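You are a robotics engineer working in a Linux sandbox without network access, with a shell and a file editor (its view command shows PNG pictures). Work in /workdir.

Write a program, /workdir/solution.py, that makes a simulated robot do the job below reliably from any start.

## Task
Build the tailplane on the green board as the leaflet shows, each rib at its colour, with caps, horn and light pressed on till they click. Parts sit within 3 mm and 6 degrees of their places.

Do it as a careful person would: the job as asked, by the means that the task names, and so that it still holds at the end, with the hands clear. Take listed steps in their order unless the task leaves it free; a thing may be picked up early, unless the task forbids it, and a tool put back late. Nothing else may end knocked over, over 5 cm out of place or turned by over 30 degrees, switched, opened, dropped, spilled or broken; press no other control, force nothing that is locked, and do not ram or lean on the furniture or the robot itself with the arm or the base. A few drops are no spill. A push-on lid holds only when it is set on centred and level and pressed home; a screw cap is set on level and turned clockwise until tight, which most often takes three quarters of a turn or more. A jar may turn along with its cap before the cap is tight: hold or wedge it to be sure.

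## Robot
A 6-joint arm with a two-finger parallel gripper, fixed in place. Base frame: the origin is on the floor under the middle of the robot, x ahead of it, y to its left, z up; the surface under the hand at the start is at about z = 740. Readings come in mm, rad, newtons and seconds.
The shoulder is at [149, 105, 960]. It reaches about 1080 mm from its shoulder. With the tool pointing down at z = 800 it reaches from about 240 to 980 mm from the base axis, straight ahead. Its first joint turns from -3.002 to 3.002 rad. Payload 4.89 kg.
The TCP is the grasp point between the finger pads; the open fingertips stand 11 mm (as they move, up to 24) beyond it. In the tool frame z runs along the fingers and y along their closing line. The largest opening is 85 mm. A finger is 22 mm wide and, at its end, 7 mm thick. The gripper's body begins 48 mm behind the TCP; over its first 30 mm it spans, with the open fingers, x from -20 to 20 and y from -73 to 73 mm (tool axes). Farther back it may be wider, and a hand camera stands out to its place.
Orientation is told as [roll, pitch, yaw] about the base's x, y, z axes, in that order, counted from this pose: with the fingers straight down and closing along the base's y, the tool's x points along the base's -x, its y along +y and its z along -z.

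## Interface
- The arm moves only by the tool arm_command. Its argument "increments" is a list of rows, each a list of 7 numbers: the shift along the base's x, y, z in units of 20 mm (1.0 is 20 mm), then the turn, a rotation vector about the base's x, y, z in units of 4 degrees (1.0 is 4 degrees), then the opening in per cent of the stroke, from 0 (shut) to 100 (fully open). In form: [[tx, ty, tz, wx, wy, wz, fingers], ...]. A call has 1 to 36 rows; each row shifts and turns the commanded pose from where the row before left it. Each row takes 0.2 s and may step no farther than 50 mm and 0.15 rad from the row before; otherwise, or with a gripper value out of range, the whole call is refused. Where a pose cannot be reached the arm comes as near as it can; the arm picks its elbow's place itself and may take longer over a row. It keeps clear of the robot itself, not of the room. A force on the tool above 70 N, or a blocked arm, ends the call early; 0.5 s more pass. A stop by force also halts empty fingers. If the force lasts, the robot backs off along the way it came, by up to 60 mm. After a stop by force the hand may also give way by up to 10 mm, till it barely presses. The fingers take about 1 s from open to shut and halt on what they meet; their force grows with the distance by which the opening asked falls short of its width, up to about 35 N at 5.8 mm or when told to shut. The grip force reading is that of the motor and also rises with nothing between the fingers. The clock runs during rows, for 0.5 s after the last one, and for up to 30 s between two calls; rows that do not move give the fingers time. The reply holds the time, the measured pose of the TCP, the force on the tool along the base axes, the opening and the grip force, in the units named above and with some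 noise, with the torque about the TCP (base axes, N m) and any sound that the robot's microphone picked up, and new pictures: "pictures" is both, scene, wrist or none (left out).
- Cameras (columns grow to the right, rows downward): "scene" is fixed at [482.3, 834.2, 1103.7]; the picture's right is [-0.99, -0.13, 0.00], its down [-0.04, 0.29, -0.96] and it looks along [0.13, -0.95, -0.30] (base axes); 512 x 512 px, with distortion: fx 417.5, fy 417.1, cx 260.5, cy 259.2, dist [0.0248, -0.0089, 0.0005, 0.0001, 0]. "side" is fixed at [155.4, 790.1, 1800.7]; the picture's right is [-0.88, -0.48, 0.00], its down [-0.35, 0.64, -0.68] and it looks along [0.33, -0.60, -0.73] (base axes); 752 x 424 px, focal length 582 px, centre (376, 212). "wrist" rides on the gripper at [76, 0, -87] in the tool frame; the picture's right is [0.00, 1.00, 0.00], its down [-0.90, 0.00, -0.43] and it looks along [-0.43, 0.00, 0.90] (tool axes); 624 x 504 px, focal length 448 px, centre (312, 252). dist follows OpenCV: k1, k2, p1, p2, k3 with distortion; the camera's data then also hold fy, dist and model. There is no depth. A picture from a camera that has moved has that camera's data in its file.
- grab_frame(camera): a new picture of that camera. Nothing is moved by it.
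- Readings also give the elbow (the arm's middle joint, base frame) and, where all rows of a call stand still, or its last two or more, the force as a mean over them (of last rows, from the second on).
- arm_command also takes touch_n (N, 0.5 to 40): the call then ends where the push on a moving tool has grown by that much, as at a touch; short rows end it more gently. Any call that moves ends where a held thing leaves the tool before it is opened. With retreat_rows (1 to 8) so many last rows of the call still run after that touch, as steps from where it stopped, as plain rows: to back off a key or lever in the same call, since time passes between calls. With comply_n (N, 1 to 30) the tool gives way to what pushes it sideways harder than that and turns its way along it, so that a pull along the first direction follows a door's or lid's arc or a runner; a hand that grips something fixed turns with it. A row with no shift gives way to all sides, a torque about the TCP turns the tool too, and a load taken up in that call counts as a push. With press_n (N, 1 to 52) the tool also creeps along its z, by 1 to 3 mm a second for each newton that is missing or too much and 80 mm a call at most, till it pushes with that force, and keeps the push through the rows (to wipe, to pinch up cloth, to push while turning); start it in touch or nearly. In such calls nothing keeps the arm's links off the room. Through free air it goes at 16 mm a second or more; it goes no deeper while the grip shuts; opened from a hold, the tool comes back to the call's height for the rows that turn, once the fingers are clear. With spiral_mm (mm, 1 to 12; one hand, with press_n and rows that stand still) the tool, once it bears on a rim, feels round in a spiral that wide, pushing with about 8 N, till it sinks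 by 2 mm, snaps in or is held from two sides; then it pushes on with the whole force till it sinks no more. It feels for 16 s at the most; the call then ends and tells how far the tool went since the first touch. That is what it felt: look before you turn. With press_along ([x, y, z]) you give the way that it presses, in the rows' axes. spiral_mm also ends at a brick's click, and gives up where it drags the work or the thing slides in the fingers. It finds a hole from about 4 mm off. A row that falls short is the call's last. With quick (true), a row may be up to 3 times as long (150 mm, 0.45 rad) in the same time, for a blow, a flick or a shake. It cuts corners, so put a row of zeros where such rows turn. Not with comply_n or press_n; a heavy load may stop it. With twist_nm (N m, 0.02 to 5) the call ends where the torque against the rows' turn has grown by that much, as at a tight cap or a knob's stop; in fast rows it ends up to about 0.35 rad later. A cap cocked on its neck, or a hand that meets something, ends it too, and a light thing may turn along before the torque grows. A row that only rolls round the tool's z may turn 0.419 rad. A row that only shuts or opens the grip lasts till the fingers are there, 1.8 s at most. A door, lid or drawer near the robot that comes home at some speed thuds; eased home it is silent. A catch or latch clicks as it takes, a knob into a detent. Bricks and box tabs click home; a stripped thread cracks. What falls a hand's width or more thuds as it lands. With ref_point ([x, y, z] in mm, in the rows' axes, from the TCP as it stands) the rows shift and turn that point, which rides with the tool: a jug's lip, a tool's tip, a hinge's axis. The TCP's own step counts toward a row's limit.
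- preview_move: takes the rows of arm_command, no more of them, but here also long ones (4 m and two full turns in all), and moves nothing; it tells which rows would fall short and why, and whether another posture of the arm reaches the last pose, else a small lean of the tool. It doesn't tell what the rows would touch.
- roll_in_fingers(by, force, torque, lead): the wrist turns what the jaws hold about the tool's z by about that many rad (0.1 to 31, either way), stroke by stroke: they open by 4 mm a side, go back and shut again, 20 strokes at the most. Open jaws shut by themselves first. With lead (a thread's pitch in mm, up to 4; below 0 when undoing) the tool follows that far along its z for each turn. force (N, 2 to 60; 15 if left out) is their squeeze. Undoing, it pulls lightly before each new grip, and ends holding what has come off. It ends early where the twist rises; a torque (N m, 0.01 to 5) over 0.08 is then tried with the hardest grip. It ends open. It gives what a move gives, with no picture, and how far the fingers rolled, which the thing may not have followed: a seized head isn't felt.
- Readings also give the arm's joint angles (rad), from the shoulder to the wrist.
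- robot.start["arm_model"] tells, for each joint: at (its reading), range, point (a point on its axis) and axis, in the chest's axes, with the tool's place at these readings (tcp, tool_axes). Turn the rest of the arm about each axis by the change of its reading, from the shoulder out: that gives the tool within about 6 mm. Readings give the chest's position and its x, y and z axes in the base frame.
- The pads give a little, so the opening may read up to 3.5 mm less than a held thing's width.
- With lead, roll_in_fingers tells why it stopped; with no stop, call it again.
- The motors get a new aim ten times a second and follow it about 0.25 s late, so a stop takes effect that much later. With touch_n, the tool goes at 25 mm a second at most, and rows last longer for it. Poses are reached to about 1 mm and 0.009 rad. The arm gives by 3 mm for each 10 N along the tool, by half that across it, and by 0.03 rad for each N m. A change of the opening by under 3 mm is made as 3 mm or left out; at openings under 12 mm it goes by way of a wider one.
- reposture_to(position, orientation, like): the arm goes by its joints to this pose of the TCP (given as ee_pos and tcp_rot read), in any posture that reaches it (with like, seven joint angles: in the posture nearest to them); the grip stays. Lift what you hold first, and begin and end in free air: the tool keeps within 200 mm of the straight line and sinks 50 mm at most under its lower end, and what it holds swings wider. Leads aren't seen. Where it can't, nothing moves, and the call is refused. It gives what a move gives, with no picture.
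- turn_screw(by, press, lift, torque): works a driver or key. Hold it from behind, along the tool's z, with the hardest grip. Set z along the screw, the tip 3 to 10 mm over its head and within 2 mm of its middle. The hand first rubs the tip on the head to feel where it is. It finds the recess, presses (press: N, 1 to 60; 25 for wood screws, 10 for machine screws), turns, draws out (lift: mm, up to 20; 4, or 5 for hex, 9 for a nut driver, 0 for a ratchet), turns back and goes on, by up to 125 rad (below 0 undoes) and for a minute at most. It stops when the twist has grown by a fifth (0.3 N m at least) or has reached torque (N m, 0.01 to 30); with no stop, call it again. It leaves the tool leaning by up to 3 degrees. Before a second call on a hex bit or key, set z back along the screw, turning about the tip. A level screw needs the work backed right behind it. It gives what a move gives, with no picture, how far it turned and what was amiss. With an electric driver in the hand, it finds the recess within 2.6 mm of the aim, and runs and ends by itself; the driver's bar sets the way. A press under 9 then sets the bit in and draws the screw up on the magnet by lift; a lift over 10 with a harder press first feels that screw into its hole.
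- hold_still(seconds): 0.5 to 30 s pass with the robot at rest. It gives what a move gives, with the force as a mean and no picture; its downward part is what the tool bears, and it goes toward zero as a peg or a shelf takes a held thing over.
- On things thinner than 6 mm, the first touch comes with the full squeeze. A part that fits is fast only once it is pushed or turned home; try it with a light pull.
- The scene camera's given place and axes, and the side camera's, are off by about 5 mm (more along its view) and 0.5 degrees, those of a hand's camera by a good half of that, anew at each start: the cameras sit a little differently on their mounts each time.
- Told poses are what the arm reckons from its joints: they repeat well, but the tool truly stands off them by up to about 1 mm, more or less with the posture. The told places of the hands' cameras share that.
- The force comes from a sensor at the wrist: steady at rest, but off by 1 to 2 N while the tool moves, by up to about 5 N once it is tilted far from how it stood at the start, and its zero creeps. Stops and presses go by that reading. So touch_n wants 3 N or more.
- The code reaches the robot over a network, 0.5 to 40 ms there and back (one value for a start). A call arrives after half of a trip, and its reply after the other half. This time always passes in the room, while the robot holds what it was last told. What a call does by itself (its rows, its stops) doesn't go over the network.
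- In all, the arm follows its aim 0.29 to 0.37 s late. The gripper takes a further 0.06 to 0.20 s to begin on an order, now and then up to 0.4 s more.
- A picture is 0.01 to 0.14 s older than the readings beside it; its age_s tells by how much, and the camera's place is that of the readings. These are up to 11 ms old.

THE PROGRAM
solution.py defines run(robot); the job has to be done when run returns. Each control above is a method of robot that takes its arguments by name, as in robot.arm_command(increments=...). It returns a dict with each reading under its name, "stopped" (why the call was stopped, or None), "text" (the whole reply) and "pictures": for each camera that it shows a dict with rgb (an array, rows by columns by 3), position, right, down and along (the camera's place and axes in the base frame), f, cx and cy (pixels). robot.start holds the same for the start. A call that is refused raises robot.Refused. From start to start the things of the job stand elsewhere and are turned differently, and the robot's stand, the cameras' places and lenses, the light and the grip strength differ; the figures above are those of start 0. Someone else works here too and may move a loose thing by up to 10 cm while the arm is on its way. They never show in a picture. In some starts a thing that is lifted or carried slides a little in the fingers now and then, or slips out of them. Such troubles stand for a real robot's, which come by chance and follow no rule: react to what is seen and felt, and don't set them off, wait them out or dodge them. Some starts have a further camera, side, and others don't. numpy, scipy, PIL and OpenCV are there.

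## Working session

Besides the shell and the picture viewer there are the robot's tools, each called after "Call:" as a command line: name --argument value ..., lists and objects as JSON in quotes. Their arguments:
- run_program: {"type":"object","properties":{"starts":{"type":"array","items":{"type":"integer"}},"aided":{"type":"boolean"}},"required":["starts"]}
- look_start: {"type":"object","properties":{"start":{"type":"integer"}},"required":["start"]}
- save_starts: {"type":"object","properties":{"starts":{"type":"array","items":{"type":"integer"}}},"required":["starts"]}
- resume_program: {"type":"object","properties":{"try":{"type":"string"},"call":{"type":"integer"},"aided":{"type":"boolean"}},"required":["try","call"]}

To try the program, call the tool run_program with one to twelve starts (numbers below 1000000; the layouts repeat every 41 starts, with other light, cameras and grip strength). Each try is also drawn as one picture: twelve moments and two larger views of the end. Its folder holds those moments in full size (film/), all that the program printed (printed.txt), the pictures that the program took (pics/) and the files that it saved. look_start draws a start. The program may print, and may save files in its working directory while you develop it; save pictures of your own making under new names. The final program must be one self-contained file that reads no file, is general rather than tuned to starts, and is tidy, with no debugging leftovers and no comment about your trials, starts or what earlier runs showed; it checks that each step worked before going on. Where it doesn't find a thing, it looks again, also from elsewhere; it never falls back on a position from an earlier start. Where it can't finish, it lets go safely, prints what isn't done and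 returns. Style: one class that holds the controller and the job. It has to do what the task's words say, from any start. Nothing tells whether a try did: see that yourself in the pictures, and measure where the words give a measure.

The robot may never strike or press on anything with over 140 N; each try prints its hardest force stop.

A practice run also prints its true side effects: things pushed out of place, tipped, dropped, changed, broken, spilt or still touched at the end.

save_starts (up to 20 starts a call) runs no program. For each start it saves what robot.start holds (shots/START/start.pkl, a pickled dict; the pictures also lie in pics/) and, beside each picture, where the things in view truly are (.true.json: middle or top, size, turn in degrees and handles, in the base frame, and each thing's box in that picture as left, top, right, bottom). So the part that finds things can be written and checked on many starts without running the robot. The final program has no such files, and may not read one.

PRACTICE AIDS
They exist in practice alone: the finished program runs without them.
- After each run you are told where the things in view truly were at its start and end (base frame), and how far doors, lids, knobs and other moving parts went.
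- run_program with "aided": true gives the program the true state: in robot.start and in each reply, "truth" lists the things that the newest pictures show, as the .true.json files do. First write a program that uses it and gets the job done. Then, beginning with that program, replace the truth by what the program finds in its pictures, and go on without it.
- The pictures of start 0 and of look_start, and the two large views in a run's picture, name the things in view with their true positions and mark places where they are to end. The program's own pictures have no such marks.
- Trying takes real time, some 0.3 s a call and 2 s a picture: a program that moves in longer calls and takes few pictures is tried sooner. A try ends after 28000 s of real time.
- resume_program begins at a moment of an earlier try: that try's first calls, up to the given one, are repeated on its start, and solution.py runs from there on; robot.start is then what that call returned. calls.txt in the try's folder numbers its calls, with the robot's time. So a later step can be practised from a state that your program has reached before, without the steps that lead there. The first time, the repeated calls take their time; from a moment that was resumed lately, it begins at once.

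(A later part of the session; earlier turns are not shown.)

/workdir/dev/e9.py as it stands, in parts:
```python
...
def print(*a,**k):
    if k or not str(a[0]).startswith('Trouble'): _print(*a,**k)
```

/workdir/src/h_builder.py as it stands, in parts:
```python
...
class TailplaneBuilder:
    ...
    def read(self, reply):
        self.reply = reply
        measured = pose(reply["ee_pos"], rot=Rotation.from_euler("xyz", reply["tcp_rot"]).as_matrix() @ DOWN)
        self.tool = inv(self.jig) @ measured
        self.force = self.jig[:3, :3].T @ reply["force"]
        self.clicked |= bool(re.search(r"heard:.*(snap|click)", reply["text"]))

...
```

```bash
cd /workdir; for r in 033_start42 034_start24; do awk '/== horn/{f=1} f' runs/$r/log.txt | grep -E "==|plan|lower|!!|push" | cut -c1-140; done; for r in 031_start42:331 031_start43:185 031_start44:233; do d=${r%:*}; n=${r#*:}; echo "## $d"; grep -B6 -A6 "!! #$n take" runs/$d/log.txt | cut -c1-170; done
```

```text
== horn (after #578, t=1358)
   plan cost 22.5 w 24 open 38 tip [0.  4.  0.7] lean 62 40  goal [ 226.  -214.    -2.6    0.     0.    90. ] 4.4s
   lower drop 0 short 0.0 off [ 0.1 -0.2  0.2 -0.  -0.4 -0.4]
== horn (after #592, t=1398)
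   plan cost 0.4 w 6 open 20 tip [ 0.   0.  10.5] lean 0 0  goal [-50.5 -87.1  28.4   0.2  -0.3  89.9] 0.2s
   lower drop 0 short 1.9 off [ 0.7  0.7  1.9  0.3  0.1 -0.2]
   #611 push [22] clicked True
== horn (after #496, t=1059)
   plan cost 23.1 w 24 open 38 tip [0.  2.  2.2] lean 52 50  goal [  -2.  -202.    -2.6    0.     0.    90. ] 6.1s
   lower drop 0 short -0.0 off [-0.1  0.7  0.1  0.1 -0.3 -0.1]
== horn (after #513, t=1102)
   plan cost 0.5 w 6 open 20 tip [ 0.   0.  10.5] lean 0 1  goal [-49.8 -87.3  29.1   0.8  -0.8  90.2] 0.2s
   lower drop 0 short -0.9 off [-0.2  0.2 -0.9  0.3 -0.2 -0.3]
   #529 push [22] clicked True
   #537 misfit hinge spar       4.3 [ 0.3  0.   0.3 -1.   0.   0.2] 3 !!
   #537 misfit white rib        3.1 [-0.1  0.5  0.1  0.   0.5  0.5] 3 !!
   #537 misfit front stringer   3.7 [-0.   0.3  0.2  1.  -0.   0. ] 3 !!
## 031_start42
   #323 misfit root block       1.5 [0. 0. 0. 0. 0. 0.] 3 
   #323 misfit tip block        0.9 [0. 0. 0. 0. 0. 0.] 3 
   check 4s
== root bracket (after #323, t=753)
   plan cost 4.9 w 32 open 41 tip [-5.   0.   9.5] lean 0 0  goal [-102.  -35.   10.    0.    0.   90.] 0.8s
   #325 confirm sup 0.74 col 1.00 [-0.1 -0.2  0.1  0.   0.  -0. ]
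   !! #331 take: the fingers missed the root bracket [0.0, 40.8, 40.8]
   find_again root bracket [-257.8   63.8    2.1]
   #340 locate root bracket      0.84 [-352.   90.    2.] up [-0.0, 0.0, 1.0] yaw 2 2s
== root bracket (after #340, t=794)
   plan cost 2.3 w 32 open 46 tip [-5.   0.   9.5] lean 0 0  goal [-102.  -35.   10.    0.    0.   90.] 0.3s
   #342 confirm sup 0.80 col 1.00 [ 0.1  0.2  0.1  0.   0.  -0.1]
   #347 took w 32.0
## 031_start43
   offset board sup 0.70 col 1.00 [0.4 0.1 0.1 0.  0.  0. ]
      #175 {'touch_n': 9} tcp [-150.1   19.8   61.4] F [-1.6 -0.5 -0.9] T [  7. -17.   2.] w 20.0  
   lower drop 8 short -0.1 off [ 0.3  0.   8.  -0.3 -0.2  0.1]
== tip block (after #177, t=351)
   plan cost 11.8 w 51 open 65 tip [  4.  -15.4  22.5] lean 0 0  goal [151.   0.   6.   0.   0.  90.] 0.6s
   #179 confirm sup 0.78 col 1.00 [ 0.3 -0.4  0.1  0.   0.  -0. ]
   !! #185 take: the fingers missed the tip block [0.0, 64.3, 64.3]
   find_again tip block [-416.   108.9    8.1]
   #194 locate tip block         0.75 [-324.  116.    8.] up [-0.0, 0.0, 1.0] yaw 96 2s
== tip block (after #194, t=383)
   plan cost 11.8 w 51 open 65 tip [  4.  -15.4  22.5] lean 0 0  goal [151.   0.   6.   0.   0.  90.] 0.2s
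   #196 confirm sup 0.78 col 1.00 [ 0.1  0.1  0.  -0.   0.  -0.1]
   #201 took w 50.9
## 031_start44
   offset board sup 0.67 col 1.00 [ 0.   0.  -0.1 -0.  -0.  -0. ]
      #223 {'touch_n': 9} tcp [-98.3 -39.7  45.1] F [-0.2 -0.4  3.9] T [-9.  4.  3.] w 31.9  
   lower drop 0 short 0.3 off [-0.   0.2  0.2 -0.2 -0.1  0.2]
== tip bracket (after #225, t=462)
   plan cost 2.2 w 32 open 46 tip [-5.   0.   9.5] lean 0 0  goal [102. -35.  10.   0.   0.  90.] 0.6s
   #227 confirm sup 0.85 col 0.82 [ 0.4 -0.1  0.1  0.  -0.   0.2]
   !! #233 take: the fingers missed the tip bracket [0.0, 46.1, 46.1]
   find_again tip bracket [-253.7   16.     2. ]
   #242 locate tip bracket       0.79 [-262.   97.    2.] up [-0.0, -0.0, 1.0] yaw -169 1s
== tip bracket (after #242, t=496)
   plan cost 5.8 w 32 open 46 tip [-5.  0. 11.] lean 10 10  goal [102. -35.  10.   0.   0.  90.] 0.2s
   #244 confirm sup 0.84 col 1.00 [-0.4  0.1  0.   0.  -0.   0. ]
   #251 took w 31.9
```

```bash
cd /workdir; ./mk.sh; cat mk.sh; python -m pyflakes solution.py 2>&1 | head; awk 'length>120{print FILENAME": "FNR": "length}' src/*.py; python - <<'E'
import ast,re,collections
src=open('/workdir/solution.py').read(); t=ast.parse(src)
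names=[]
for n in ast.walk(t):
    if isinstance(n,(ast.FunctionDef,ast.ClassDef)): names.append(n.name)
for n in t.body:
    if isinstance(n,ast.Assign):
        for x in ast.walk(n):
            if isinstance(x,ast.Name) and isinstance(x.ctx,ast.Store): names.append(x.id)
    if isinstance(n,(ast.Import,ast.ImportFrom)): names+=[(a.asname or a.name) for a in n.names]
print([n for n in names if len(re.findall(r'\b'+n+r'\b',src))<2])
for f in ast.walk(t):
    if isinstance(f,ast.FunctionDef):
        st={x.id for x in ast.walk(f) if isinstance(x,ast.Name) and isinstance(x.ctx,ast.Store)}|{a.arg for a in f.args.args}
        ld={x.id for x in ast.walk(f) if isinstance(x,ast.Name) and isinstance(x.ctx,ast.Load)}
        u=st-ld-{'_','self'}
        if u: print(f.name,u)
E
cat src/a_head.py; sed -n 275,312p src/h_builder.py
```

```text
#!/bin/bash
# mk.sh [extra dev files]: assembles solution.py
cd /workdir && cat src/*.py "$@" > solution.py && python -m py_compile solution.py && python -m pyflakes solution.py 2>/dev/null | head
python3.13: No module named pyflakes
src/c_vision.py: 115: 122
src/c_vision.py: 272: 121
src/e_parts.py: 36: 123
src/e_parts.py: 173: 121
src/e_parts.py: 199: 121
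src/e_parts.py: 218: 137
src/f_find.py: 153: 135
src/f_find.py: 191: 126
src/f_find.py: 298: 121
src/g_plan.py: 19: 121
src/g_plan.py: 159: 123
src/g_plan.py: 218: 123
src/g_plan.py: 284: 121
src/g_plan.py: 303: 123
src/h_builder.py: 346: 123
src/h_builder.py: 440: 124
[]
"""Builds the tailplane on the green board, in the order of the leaflet.

Every part is a small solid model.  The models are matched to the pictures of the wrist camera
to find the parts, to measure how they sit in the fingers and to check that they are in place.
Lengths are in mm and poses are 4 x 4 matrices in the robot's base frame.  The jig frame has its
origin on the board between the dots: x runs from root to tip, y towards the nose, z up.
"""
import contextlib
import functools
import itertools
import re
from dataclasses import dataclass

import cv2
import numpy as np
from scipy.ndimage import gaussian_filter, maximum_filter1d
from scipy.optimize import least_squares
from scipy.sparse.csgraph import dijkstra
from scipy.spatial import ConvexHull, KDTree
from scipy.spatial.transform import Rotation

X, Y, Z = np.eye(3)


# ---------------------------------------------------------------- poses

def turn(axis, degrees):
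    return Rotation.from_rotvec(np.radians(degrees) * np.asarray(axis, float)).as_matrix()


def pose(xyz=(0, 0, 0), yaw=0.0, rot=None):
    out = np.eye(4)
    out[:3, :3] = turn(Z, yaw) if rot is None else rot
    out[:3, 3] = xyz
    return out


def inv(t):
    return pose(-t[:3, :3].T @ t[:3, 3], rot=t[:3, :3].T)


def apply(t, points):
    return np.asarray(points, float) @ t[:3, :3].T + t[:3, 3]


def shifted(t, by):
    """One pose or a stack of them, moved by one shift or a stack of them."""
    return t + (by @ np.eye(3, 4))[..., None] * (0, 0, 0, 1)


def twist(x):
    """The pose for a shift x[:3] and a rotation vector x[3:] in degrees."""
    return pose(x[:3], rot=turn(x[3:6], 1.0))


def untwist(t):
    return np.r_[t[:3, 3], np.degrees(Rotation.from_matrix(t[:3, :3]).as_rotvec())]


def difference(start, goal):
    """The shift and the turn, both along the outer axes, that lead from one pose to another."""
    return untwist(pose(goal[:3, 3] - start[:3, 3], rot=goal[:3, :3] @ start[:3, :3].T))


def moved(start, change):
    return pose(start[:3, 3] + change[:3], rot=turn(change[3:], 1.0) @ start[:3, :3])


def nearest_on(path, t):
    """The pose on a path that is most like t."""
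    scale = np.array([1, 1, 1, 3, 3, 3]) ** 2
    poses = []
    for start, goal in zip(path, path[1:]):
        change = difference(start, goal)
        share = (difference(start, t) * scale) @ change / (change * scale @ change + 1e-9)
        poses.append(moved(start, change * np.clip(share, 0, 1)))
    return min(poses, key=lambda p: difference(p, t) ** 2 @ scale)


def unit(v):
    return v / (np.linalg.norm(v, axis=-1, keepdims=True) + 1e-12)


def heading(v):
    return np.degrees(np.arctan2(v[1], v[0]))


def wrap(degrees):
    return (degrees + 180.0) % 360.0 - 180.0


def in_batches(function, size, *arrays):
    """Applies a function to the rows of some arrays, a few at a time so that it needs little memory."""
    return np.concatenate([function(*(a[i:i + size] for a in arrays)) for i in range(0, len(arrays[0]) or 1, size)])


def lean(t):
    """The angle between a tool's z and straight down."""
    return np.degrees(np.arccos(np.clip(-t[2, 2], -1, 1)))


        return match

    def locate(self, part, views, window=(BENCH_X, BENCH_Y), anyhow=False):
        """Looks for a part in its holders, upright on the bench, lying, and if need be in any pose."""
        if not views:
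            return 0.0
        scenes = self.scenes(views, part)
        others = [other for other in self.parts if other is not part and other.pose is not None]
        homes = [h for h in part.homes if all(np.linalg.norm((h - other.pose)[:3, 3]) > 8 for other in others)]
        homes += [] if part.pose is None else [part.pose]
        best = max((sight(part.shape, home, scenes, level(3, 1.5)) for home in homes),
                   key=lambda s: s.merit, default=Sighting(None))
        for rests, lead in ((part.rests[:1], 1.15), (part.rests[1:], 1.15 if anyhow else 1.4)):
            if best.merit < (0.7 if anyhow else 0.5):
                found = search(part, rests, scenes, window, others)
                best = found if found.merit > lead * best.merit else best
        if anyhow and best.merit < 0.7:
            found = steadied(part, hunt(part.shape, scenes, self.obstacles(part), window, self.rng), scenes)
            best = found if found.merit > 1.1 * best.merit else best
        part.pose = part.righted(best.pose) if best.merit > 0.33 else None
        return best.merit

    def find_again(self, part):
        """Looks for a part round where it was last, then all over the bench, and at last closely."""
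        def around(spot, reach):
            return [np.clip((at - reach, at + reach), *limits) for at, limits in zip(spot, (BENCH_X, BENCH_Y))]

        views, merit, length = [], 0.0, part.shape.length
        if part.last_at is not None:
            views = self.look_round(part.last_at * (1, 1, 0), 310 + 0.3 * length)
            self.review(views, part.last_at)
            for reach in (40, 130) if length < 60 else (130,):
                if merit < 0.5:
                    merit = self.locate(part, views, around(part.last_at, reach + 0.5 * length), True)
        if merit < 0.5:
            merit = self.locate(part, views + self.survey(), anyhow=True)
        if part.pose is not None and (merit < 0.6 or length < 60):
            spot = apply(part.pose, part.shape.middle)
```

```bash
cd /workdir; cat src/f_find.py
```

```text
# ---------------------------------------------------------------- finding things

def grey_gains(colours):
    """Gains that make the nearly grey ones among some colours grey."""
    colours = np.vstack([colours[np.linalg.norm(tones(colours)[:, 1:], axis=1) < 0.25], [[128] * 3]]) + 1.0
    return 1 / np.median(colours / colours.mean(1, keepdims=True), axis=0)


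def bench_colours(view):
    x, y, _ = np.moveaxis(view.ground(BENCH_Z), -1, 0)
    return view.rgb[(np.abs(x) < 450) & (y > -245) & (y < 170) & ((np.abs(x) > 220) | (y < -125)) & ~view.hand]


def spot_board(views, axis):
    """The likeliest pose of the board within reach of the arm's axis, and how much of it looks green."""
    cell = 6.0
    xs, ys = (at + np.arange(-1200, 1201, cell) for at in axis[:2])
    total, weights = np.zeros((len(ys), len(xs))), 1e-9
    for view in views:
        _, redness, warmth = np.moveaxis(view.tones, -1, 0)
        green = ramp(-redness, 0.08, 0.16) * ramp(warmth, -0.3, -0.15)
        flat, weight = view.flatten(np.float32(green), xs, ys, 0.0)
        total, weights = total + flat * (weight > 0), weights + (weight > 0)
    evidence = np.float32(total / weights - 0.3 * (weights > 0.5))
    within = np.abs(np.hypot(xs - axis[0], ys[:, None] - axis[1]) - 700) < 300
    best = (-np.inf, None)
    for yaw in range(0, 180, 3):
        stamp = np.zeros((91, 91), np.uint8)
        corners = np.array(oblong((-205, 205), (-117, 117))) @ turn(Z, yaw)[:2, :2].T / cell + 45
        cv2.fillPoly(stamp, [np.round(corners * 16).astype(np.int32)], 1, shift=4)
        ring = cv2.dilate(stamp, np.ones((7, 7))) - stamp
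        score = within * cv2.filter2D(evidence, -1, np.float32(stamp - 1.0 * ring) / stamp.sum(),
                                      borderType=cv2.BORDER_CONSTANT)
        row, col = np.unravel_index(score.argmax(), score.shape)
        if score[row, col] > best[0]:
            best = score[row, col], pose((xs[col], ys[row], 0), yaw)
    score, found = best
    if apply(inv(found), axis)[1] > 0:
        found = found @ pose(yaw=180)
    return found, score / 0.7


def stamp(shape, place, size, cell):
    """The materials of a shape as seen from straight above, round the origin."""
    image = np.full((size, size), BENCH, np.uint8)
    faces = [(apply(place, corners), material) for corners, normal, material in shape.faces
             if normal @ place[2, :3] > 0.05]
    for corners, material in sorted(faces, key=lambda face: face[0][:, 2].max()):
        outline = np.round((corners[:, :2] / cell + size // 2) * 16).astype(np.int32)
        cv2.fillPoly(image, [outline], material, shift=4)
    return image


def guesses(shape, rest, period, scenes, window, count):
    """The poses within a window of the bench in which a resting shape best covers its colours."""
    cell = 2.0
    xs, ys = (np.arange(*limits, cell) for limits in window)
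    rest = shifted(rest, -apply(rest, shape.middle) * (1, 1, 0))
    skin = apply(rest, shape.skin)
    radius = np.hypot(*skin[:, :2].T).max()
    size = 2 * int(radius / cell) + 11
    shares = np.bincount(stamp(shape, rest, size, cell).ravel(), minlength=len(MATERIALS))
    shares[[BENCH, STEEL, HOLE]] = 0
    evidence = {}
    for material in np.flatnonzero(shares > 0.1 * shares.sum()):
        flats = [view.flatten(view.likeness(MATERIALS[material]) * (canvas.material <= BOARD), xs, ys,
                              min(np.percentile(skin[:, 2], 70), skin[:, 2].min() + 30))
                 for view, canvas in scenes]
        evidence[material] = sum(f * w for f, w in flats) / (sum(w for _, w in flats) + 1e-3)
    best, best_yaw = np.zeros((2, len(ys), len(xs)), np.float32)
    for yaw in np.arange(0, period, 3 if radius > 100 else 6 if radius > 30 else 15):
        image = stamp(shape, pose(yaw=yaw) @ rest, size, cell)
        body = np.uint8(image != BENCH)
        ring = cv2.dilate(body, np.ones((9, 9))) - cv2.dilate(body, np.ones((3, 3)))
        score = sum(cv2.filter2D(seen, -1, np.float32((image == m) / body.sum() - 0.7 * ring / ring.sum()),
                                 borderType=cv2.BORDER_CONSTANT) for m, seen in evidence.items())
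        best_yaw[score > best] = yaw
        best = np.maximum(best, score)
    found, floor = [], max(0.1, min(0.5, 3 / count) * best.max())
    while len(found) < count and best.max() > floor:
        row, col = np.unravel_index(best.argmax(), best.shape)
        found.append(pose((xs[col], ys[row], 0), best_yaw[row, col]) @ rest)
        cv2.circle(best, (int(col), int(row)), int(np.clip(0.2 * radius, 12, 40) / cell), 0, -1)
    return found


@dataclass
class Sighting:
    """A pose of a shape with the shares of its edges and colours that the pictures bear out."""
    pose: np.ndarray
    support: float = 0.0
    colour: float = 0.0

    @property
    def merit(self):
        return self.support * np.sqrt(self.colour)


def colour_share(outlines):
    """How well the worst matched of a shape's main materials shows where it should."""
    seen = {}
    for outline in outlines:
        canvas, view = outline.canvas, outline.view
        own = (canvas.owner == SELF) & ~view.hand
        for material in set(np.unique(canvas.material[own])) - {BOARD, STEEL, HOLE}:
            inner = cv2.erode(np.uint8(own & (canvas.material == material)), np.ones((2, 2))) > 0
            seen.setdefault(material, []).append(view.likeness(MATERIALS[material])[inner])
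    seen = [np.concatenate(values) for values in seen.values()]
    return min([min(1.0, values.mean() / 0.6) for values in seen if len(values) > 20], default=0.0)


def sight(shape, guess, scenes, ranges, sigma=(5, 5, 0.3, 0.1, 0.1, 5), most=4):
    """Refines a guess in the views that show it best.

    ranges and sigma go with shifts along, across and up, and turns about these three.
    """
    marks = apply(guess, shape.points[::max(1, len(shape.points) // 60)])
    worth = np.array([sample(np.float32(~view.hand), view.project(marks)[None])[0]
                      / np.linalg.norm(view.camera[:3, 3] - marks, axis=1) for view, _ in scenes])
    chosen = []
    while len(chosen) < most and worth.max(initial=0) > 1e-4:
        chosen.append(worth.sum(1).argmax())
        worth[:, worth[chosen[-1]] > 0] *= 0.3
        worth[chosen[-1]] = 0
    scenes = [scenes[i] for i in chosen]
    if not scenes:
        return Sighting(guess)
    long_side = guess[:3, 0] if abs(guess[2, 0]) < 0.7 else guess[:3, 2]
    pivot = pose(apply(guess, shape.middle), heading(long_side))
    local = inv(pivot) @ guess
    match = align(shape, scenes, lambda x, view: inv(view.camera) @ pivot @ twist(x) @ local, sigma,
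                  {key: size for key, size in enumerate(ranges) if size})
    return Sighting(pivot @ twist(match.x) @ local, match.support, colour_share(match.outlines))


def level(shift, spin):
    """The ranges for a sighting that keeps its height and its tilt."""
    return shift, shift, 0, 0, 0, spin


def search(part, rests, scenes, window, others):
    """The best sighting of a part in one of some resting poses, leaving out those that are really other parts."""
    length, sightings = part.shape.length, []
    for rest in rests:
        period = 360 / len(part.turns) if rest[2, 2] > 0.9 else 360
        for guess in guesses(part.shape, rest, period, scenes, window, max(3, 450 // length)):
            guess = shifted(guess, -Z * BENCH_Z * np.all(np.abs(apply(guess, part.shape.middle)[:2]) < BOARD_HALF))
            pivot = pose(apply(guess, part.shape.middle))
            flips = (0, 180) if period == 360 else (0,)
            sightings += [sight(part.shape, pivot @ pose(yaw=flip) @ inv(pivot) @ guess, scenes,
                                level(5 + 0.03 * length, 0 if period < 90 else 3 + 300 / length)) for flip in flips]
    tree = KDTree(np.vstack([apply(other.pose, other.shape.skin) for other in others] + [-1e3 * Z]))
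    return max((s for s in sightings if np.mean(tree.query(apply(s.pose, part.shape.skin[::5]), distance_upper_bound=2)[0] < 2) < 0.4),
               key=lambda s: s.merit, default=Sighting(None))


RELIEF_CELL = 0.5


def height_map(points, low, high):
    """The height of the bench, or of the points on it, in a grid between two corners."""
    size = np.ceil((high - low)[:2] / RELIEF_CELL).astype(int)
    cells = np.round((points - low)[:, :2] / RELIEF_CELL).astype(int)
    inside = np.all((cells >= 0) & (cells < size), axis=1)
    heights = np.full(size, BENCH_Z, np.float32)
    np.maximum.at(heights, tuple(cells[inside].T), points[inside, 2].astype(np.float32))
    return cv2.morphologyEx(heights, cv2.MORPH_CLOSE, np.ones((9, 9)))


class Clues:
    """What one view shows of a shape's colours and of edges that nothing known explains."""

    def __init__(self, shape, view, canvas):
        self.view, self.camera = view, np.float32(inv(view.camera))
        self.nearness = np.where(view.hand, np.float32(1), canvas.nearness)
        x, y, _ = np.moveaxis(view.ground(BENCH_Z + 15), -1, 0)
        on_bench = (x > BENCH_X[0] - 20) & (x < BENCH_X[1]) & (y > BENCH_Y[0] - 25) & (y < BENCH_Y[1])
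        materials = {face[2] for face in shape.faces} - {STEEL, HOLE, INK}
        likes = [(view.likeness(MATERIALS[m]) * on_bench, np.uint8(canvas.material == m)) for m in materials]
        like = np.max([grown(like, 1) for like, _ in likes], 0)
        new = np.max([grown(like * (1 - grown(known, 3)), 2) for like, known in likes], 0)
        self.colour = np.float32(0.8 * new + 1.4 * np.minimum(1.5 * like, 1) - 1.2)
        slopes = np.array(view.slopes(1)) * np.float32([1, 2, 2])
        steepest = np.square(slopes).sum(0).argmax(-1)[None, ..., None]
        gx, gy = np.take_along_axis(slopes, steepest, -1)[..., 0]
        edges = (cv2.Canny(np.int16(1000 * gx), np.int16(1000 * gy), 50, 110, L2gradient=True) > 0) & ~view.hand
        drawn = np.float32(canvas.material + 16.0 * canvas.owner + 0.02 * canvas.light)
        edges &= (grown(drawn, 2) + grown(-drawn, 2) < 0.9) & (grown(like, 3) > 0.3)
        slant = np.degrees(np.arctan2(gx, -gy))
        others = (np.uint8(~edges | (np.abs(wrap(2 * (slant - angle))) > 45)) for angle in np.arange(0, 180, 15))
        self.distances = np.array([cv2.convertScaleAbs(np.minimum(cv2.distanceTransform(other, cv2.DIST_L2, 3), 25), alpha=10)
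                                   for other in others])

    def look_up(self, x, y, z):
        """The pixel numbers of points in the camera's frame, and whether the view can show them."""
        view, depth = self.view, np.maximum(z, 20)
        col, row = (np.int32(a / depth * np.float32(f) + np.float32(c + 0.5))
                    for a, f, c in zip((x, y), view.focal, view.centre))
        within = (col >= 0) & (col < view.size[1]) & (row >= 0) & (row < view.size[0]) & (z > 20)
        cells = (row * view.size[1] + col) * within
        return cells, within & (self.nearness.take(cells) * (z - 3) < 1)

    def edge_fit(self, shape, ids, rots, origins, slack):
        """For many poses, how much of some edge points lies on edges, and how much could."""
        rots = self.camera[:3, :3] @ rots
        origins = np.float32(apply(self.camera, origins))
        points, tangents = np.float32(shape.points[ids]), np.float32(shape.tangents[ids])
        x, y, z = (rots[:, i] @ points.T + origins[:, i:i + 1] for i in range(3))
        tx, ty, tz = (rots[:, i] @ tangents.T for i in range(3))
        eyes = -np.einsum("pij,pi->pj", rots, origins)
        one, two = (eyes @ np.float32(n[ids].T) > np.sum(n[ids] * points, 1) for n in (shape.side1, shape.side2))
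        cells, seen = self.look_up(x, y, z)
        dx, dy = (t - tz * at / np.maximum(z, 20) for t, at in ((tx, x), (ty, y)))
        weights = (np.float32(one != two) + np.float32(0.3 * shape.sharp[ids]) * (one & two)) * np.hypot(dx, dy) * seen
        bins = np.int32(np.arctan2(dy, dx) * np.float32(12 / np.pi) + np.float32(24.5)) % 12
        fit = np.maximum(1 - self.distances.take(bins * self.nearness.size + cells) / np.float32(10 * slack), 0)
        return np.c_[(weights * fit).sum(1), weights.sum(1)]


def grown(image, pixels):
    return cv2.dilate(image, np.ones((2 * pixels + 1,) * 2))


def novelty(clues, low, size, cell):
    """A grid that is high where the views agree on a shape's colours."""
    def agreement(numbers):
        points = np.float32(low[:, None] + cell * np.array(np.unravel_index(numbers, size)))
        total, views = np.zeros((2, len(numbers)), np.float32)
        for clue in clues:
            cells, seen = clue.look_up(*(clue.camera[:3, :3] @ points + clue.camera[:3, 3:]))
            total += seen * clue.colour.take(cells)
            views += seen
        return total / (views + 1)

    return in_batches(agreement, 100000, range(size.prod())).reshape(size)


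def firsts(rows, most):
    """Marks the first few occurrences of each different row."""
    kinds = np.unique(rows, axis=0, return_inverse=True)[1].ravel()
    order = np.argsort(kinds, kind="stable")
    ranks = np.arange(len(kinds)) - np.searchsorted(kinds[order], kinds[order])
    return ranks[np.argsort(order)] < most


def hunt(shape, scenes, points, window, rng):
    """The best sighting of a shape that has fallen on to some points, in whatever pose.

    Random poses are let down till they touch; those that best fit colours and edges are varied further.
    """
    cell = 2.0 if shape.length < 100 else 3.0
    low, high = np.array([*window, (BENCH_Z, 100)], float).T
    size = np.ceil((high - low) / cell).astype(int)
    clues = [Clues(shape, *scene) for scene in scenes]
    fine = novelty(clues, low, size, cell)
    coarse = gaussian_filter(np.maximum(fine, 0), min(5, 0.1 * shape.length) / cell)
    seeds = low + cell * np.argwhere((coarse > 0.25 * coarse.max()) & (fine > 0.15))
    if not len(seeds):
        return Sighting(None)
    floor = cv2.erode(height_map(points, low, high), np.ones((5, 5)))
    telling = shape.lengths * np.where(shape.sharp, 1, 0.5)
    ids = rng.choice(len(telling), min(int(110 + 0.4 * shape.length), len(telling)), False, telling / telling.sum())
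    marks = np.float32(shape.points[ids] - shape.middle)
    levers = np.sqrt(np.square(marks).mean(0).sum() - np.square(marks).mean(0))

    def let_down(rots, spots):
        x, y, z = np.moveaxis(rots @ marks.T, 1, 0)
        x, y = x + np.float32(spots[:, :1] - low[0]), y + np.float32(spots[:, 1:2] - low[1])
        under = floor.take(np.ravel_multi_index([np.int32(a / RELIEF_CELL) for a in (x, y)], floor.shape, "clip"))
        heights = (under - z).max(1)
        cells = np.ravel_multi_index([np.int32(a / cell + 0.5) for a in (x, y, z + heights[:, None] - BENCH_Z)],
                                     size, "clip")
        return np.c_[heights, fine.take(cells).mean(1), coarse.take(cells).mean(1)]

    def edge_scores(rots, spots, slack):
        fit, most = sum(clue.edge_fit(shape, ids, rots, spots - rots @ shape.middle, slack) for clue in clues).T
        return fit / (most + 0.3 * len(ids))

    count = 40000
    rolls = np.where(rng.random(count) < 0.5, rng.uniform(0, 360, count), 90 * rng.integers(4, size=count))
    pitches = rng.normal(0, 3500 / shape.length, count) * rng.random(count)
    rots = Rotation.from_euler("xyz", np.c_[rolls, pitches, rng.uniform(0, 360, count)], degrees=True)
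    spots = rng.choice(seeds, count) + rots.apply(X) * rng.normal(0, 0.12 * shape.length, (count, 1))
    for sharpness in np.linspace(0, 1, 20):
        matrices = np.float32(rots.as_matrix())
        spots[:, 2], sharp, blurred = in_batches(let_down, 1000, matrices, spots).T
        scores = 0.4 * (sharpness * sharp + 2 * (1 - sharpness) * blurred) - 0.001 * spots[:, 2]
        good = np.argsort(-scores)[:6000]
        scores[good] += in_batches(functools.partial(edge_scores, slack=12 - 9 * sharpness), 500,
                                   matrices[good], spots[good])
        order = np.argsort(-scores)
        places = np.round(spots[:, :2] / (10 + 0.1 * shape.length))
        order = order[firsts(np.c_[places, np.round(1.5 * matrices.reshape(-1, 9))][order], 1)]
        best = order[firsts(places[order], 0.6 * shape.length)][:250]
        finalists = best[firsts(places[best], 2 if shape.length < 60 else len(best))]
        found = [pose(spots[i], rot=matrices[i]) @ pose(-shape.middle) for i in finalists]
        parents = np.repeat(best, 32)
        steps = np.exp(rng.uniform(-1, 2.5 - sharpness, (len(parents), 1))) * (np.arange(len(parents)) % 32 > 0)[:, None]
        quarters = rng.integers(1, 4, steps.shape) * (rng.random(steps.shape) < 0.15) * (steps > 0)
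        flips = np.pi / 2 * quarters * np.eye(3)[rng.integers(3, size=len(parents))]
        swings = 0.5 * steps / levers * rng.normal(size=flips.shape)
        rots = rots[parents] * Rotation.from_rotvec(flips) * Rotation.from_rotvec(swings)
        spots = np.clip(spots[parents] + 0.7 * steps * rng.normal(size=flips.shape), low, high)
    distinct = []
    for guess in found:
        spots = apply(guess, shape.points[ids])
        if len(distinct) < max(10, 700 // shape.length) and all(
                np.percentile(tree.query(spots)[0], 92) > 2.2 for _, tree in distinct):
            distinct.append((guess, KDTree(apply(guess, shape.skin))))
    swing = np.minimum(np.degrees(2.5 / levers), 15)
    return max((sight(shape, guess, scenes, (3, 3, 3, swing[0], *[min(swing[1:])] * 2), (3, 3, 2, 8, 4, 6))
                for guess, _ in distinct), key=lambda s: s.merit)


def steadied(part, seen, scenes):
    """A sighting, or the nearest one with the tilt of a resting pose if that fits about as well."""
    if seen.pose is None:
        return seen
    place = part.righted(seen.pose)
    up = part.nearest_rest(place)[2, :3]
    pivot = pose(apply(place, part.shape.middle))
    guess = pivot @ pose(rot=Rotation.align_vectors([Z], [place[:3, :3] @ up])[0].as_matrix()) @ inv(pivot) @ place
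    rested = sight(part.shape, guess, scenes, (2, 2, 2, 0, 0, 500 / part.shape.length), (3, 3, 2, 0.1, 0.1, 15))
    return rested if rested.merit > 0.93 * seen.merit else seen


def spot_leaflet(shape, scenes):
    """The leaflet behind the board, found by the white margin along its lower edge."""
    margin = Shape().box((-210, 210), (-4, 4), (0, 1), "white").done()
    found = guesses(margin, pose(Z * BENCH_Z), 180, scenes, (BENCH_X, (125, BENCH_Y[1])), 2)
    found = [g @ pose(yaw=0 if g[0, 0] > 0 else 180) @ pose(-7 * Y) for g in found]
    return max((sight(shape, g, scenes, level(14, 3), most=5) for g in found),
               key=lambda s: s.support, default=Sighting(None))
```

```bash
cd /workdir; awk 'length>120{print FILENAME": "FNR": "$0}' src/c_vision.py src/e_parts.py; sed -n 108,118p src/c_vision.py; sed -n 268,274p src/c_vision.py; sed -n 1,60p src/b_shapes.py
```

```text
src/c_vision.py: 115:         points = np.float32(xs)[:, None] * right + np.float32(ys)[:, None, None] * away + np.float32(height * up + origin)
src/c_vision.py: 272:             *[np.linspace(-r, r, 2 * n + 1) for r, n in zip(ranges, counts if len(keys) < 4 else [2] * 6)])), np.float32)
src/e_parts.py: 36:         spots = [centre[i] + step * np.arange(np.ceil((low[i] - 14 - centre[i]) / step), (high[i] + 14 - centre[i]) / step)
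src/e_parts.py: 173:     spar_grips = [Grip(1, (-4.5, 4.5), ((-80, 80), (0, 28))), Grip(2, (0, 28), ((-70, 70), (-4.5, 4.5)), cost=4, sink=4)]
src/e_parts.py: 199:                     grips=[Grip(1, (-25.4, 23), ((-35, 60), (0, 12)), landmarks=(SOCKET[0], HINGE_X))], crown=(0, 0, 12))
src/e_parts.py: 218:                       entry=10, catch=4.5, turns=any_way, spins=round_z, grips=dome_grips(8.8, 19, 13.5), carrier=tip, crown=(0, 0, 19)))

    def project(self, points):
        return self.pixels(apply(inv(self.camera), points))

    def flatten(self, image, xs, ys, height):
        """An image of this view laid on a level plane, and how well each cell is seen."""
        right, away, up, origin = np.float32(inv(self.camera)[:3].T)
        points = np.float32(xs)[:, None] * right + np.float32(ys)[:, None, None] * away + np.float32(height * up + origin)
        pixels = self.pixels(points)
        distance = np.linalg.norm(points, axis=-1)
        steepness = (self.camera[2, 3] - height) / distance
        rates = np.percentile(np.linalg.norm(np.vstack(slopes), axis=1), 85, axis=0) + 1e-6
        scale = int(2 ** np.clip(np.ceil(np.log2((rates * ranges).max() / 9)), 0, 3))
        counts = np.clip(np.ceil(rates * ranges / scale), 1, 12).astype(int)
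        trials = np.array(list(itertools.product(
            *[np.linspace(-r, r, 2 * n + 1) for r, n in zip(ranges, counts if len(keys) < 4 else [2] * 6)])), np.float32)
        cells = np.mgrid[-16:17, -16:17].reshape(2, -1).T[:, ::-1]
        score = np.zeros(len(trials))
# ---------------------------------------------------------------- solid models

# Typical sRGB colour of each material, where the bench top is a neutral grey.
PAINT = {
    "bench": (150, 150, 150), "board": (92, 120, 101), "wood": (200, 165, 115),
    "brown": (145, 85, 62), "orange": (190, 125, 78), "red": (200, 60, 58),
    "yellow": (215, 178, 50), "green": (55, 145, 70), "blue": (50, 90, 180),
    "black": (42, 42, 44), "white": (235, 235, 232), "steel": (130, 130, 130),
    "hole": (60, 55, 45), "ink": (90, 90, 92),
}
MATERIALS = list(PAINT)


class Shape:
    """Flat faces, with points along their edges for matching and on them for clearances."""

    def __init__(self, spacing=2.5):
        self.spacing = spacing
        self.faces = []
        self._edges = []

    def loft(self, rings, material, smooth=False):
        """A solid through rings of equally many corners."""
        rings = np.asarray(rings, float)
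        count, n = rings.shape[:2]
        corners = rings.reshape(-1, 3)
        loops = [list(range(n))[::-1], list(range((count - 1) * n, count * n))]
        loops += [[k * n + i, k * n + (i + 1) % n, (k + 1) * n + (i + 1) % n, (k + 1) * n + i]
                  for k in range(count - 1) for i in range(n)]
        areas = [np.cross(corners[f], np.roll(corners[f], -1, 0)).sum(0) for f in loops]
        outward = np.sign(sum(a @ corners[f[0]] for a, f in zip(areas, loops)))
        sides = {}
        for loop, area in zip(loops, areas):
            normal = unit(area * outward)
            self.faces.append((corners[loop], normal, MATERIALS.index(material)))
            for pair in zip(loop, loop[1:] + loop[:1]):
                sides.setdefault(tuple(sorted(pair)), []).append(normal)
        for (a, b), (n1, n2) in sides.items():
            self._edges.append((corners[a], corners[b], n1, n2, not smooth and n1 @ n2 < 0.9))
        return self

    def prism(self, outline, axis, low, high, material):
        """An outline in the two other axes, drawn out along an axis."""
        outline = np.asarray(outline, float)
        return self.loft([np.insert(outline, axis, at, axis=1) for at in (low, high)], material)

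    def box(self, xs, ys, zs, material):
        outline = [(xs[0], ys[0]), (xs[1], ys[0]), (xs[1], ys[1]), (xs[0], ys[1])]
        return self.prism(outline, 2, *zs, material)

    def lathe(self, profile, material, centre=(0, 0), axis=2):
        """A round solid; the profile lists (radius, height)."""
        rings = [np.insert(circle(centre, radius), axis, at, axis=1) for radius, at in profile]
        return self.loft(rings, material, smooth=True)

    def mark(self, outline, axis, at, side, material):
        """A patch of colour on a face that looks along an axis."""
        corners = np.insert(np.asarray(outline, float), axis, at + 0.05 * side, axis=1)
        normal = np.eye(3)[axis] * side
        self.faces.append((corners, normal, MATERIALS.index(material)))
```

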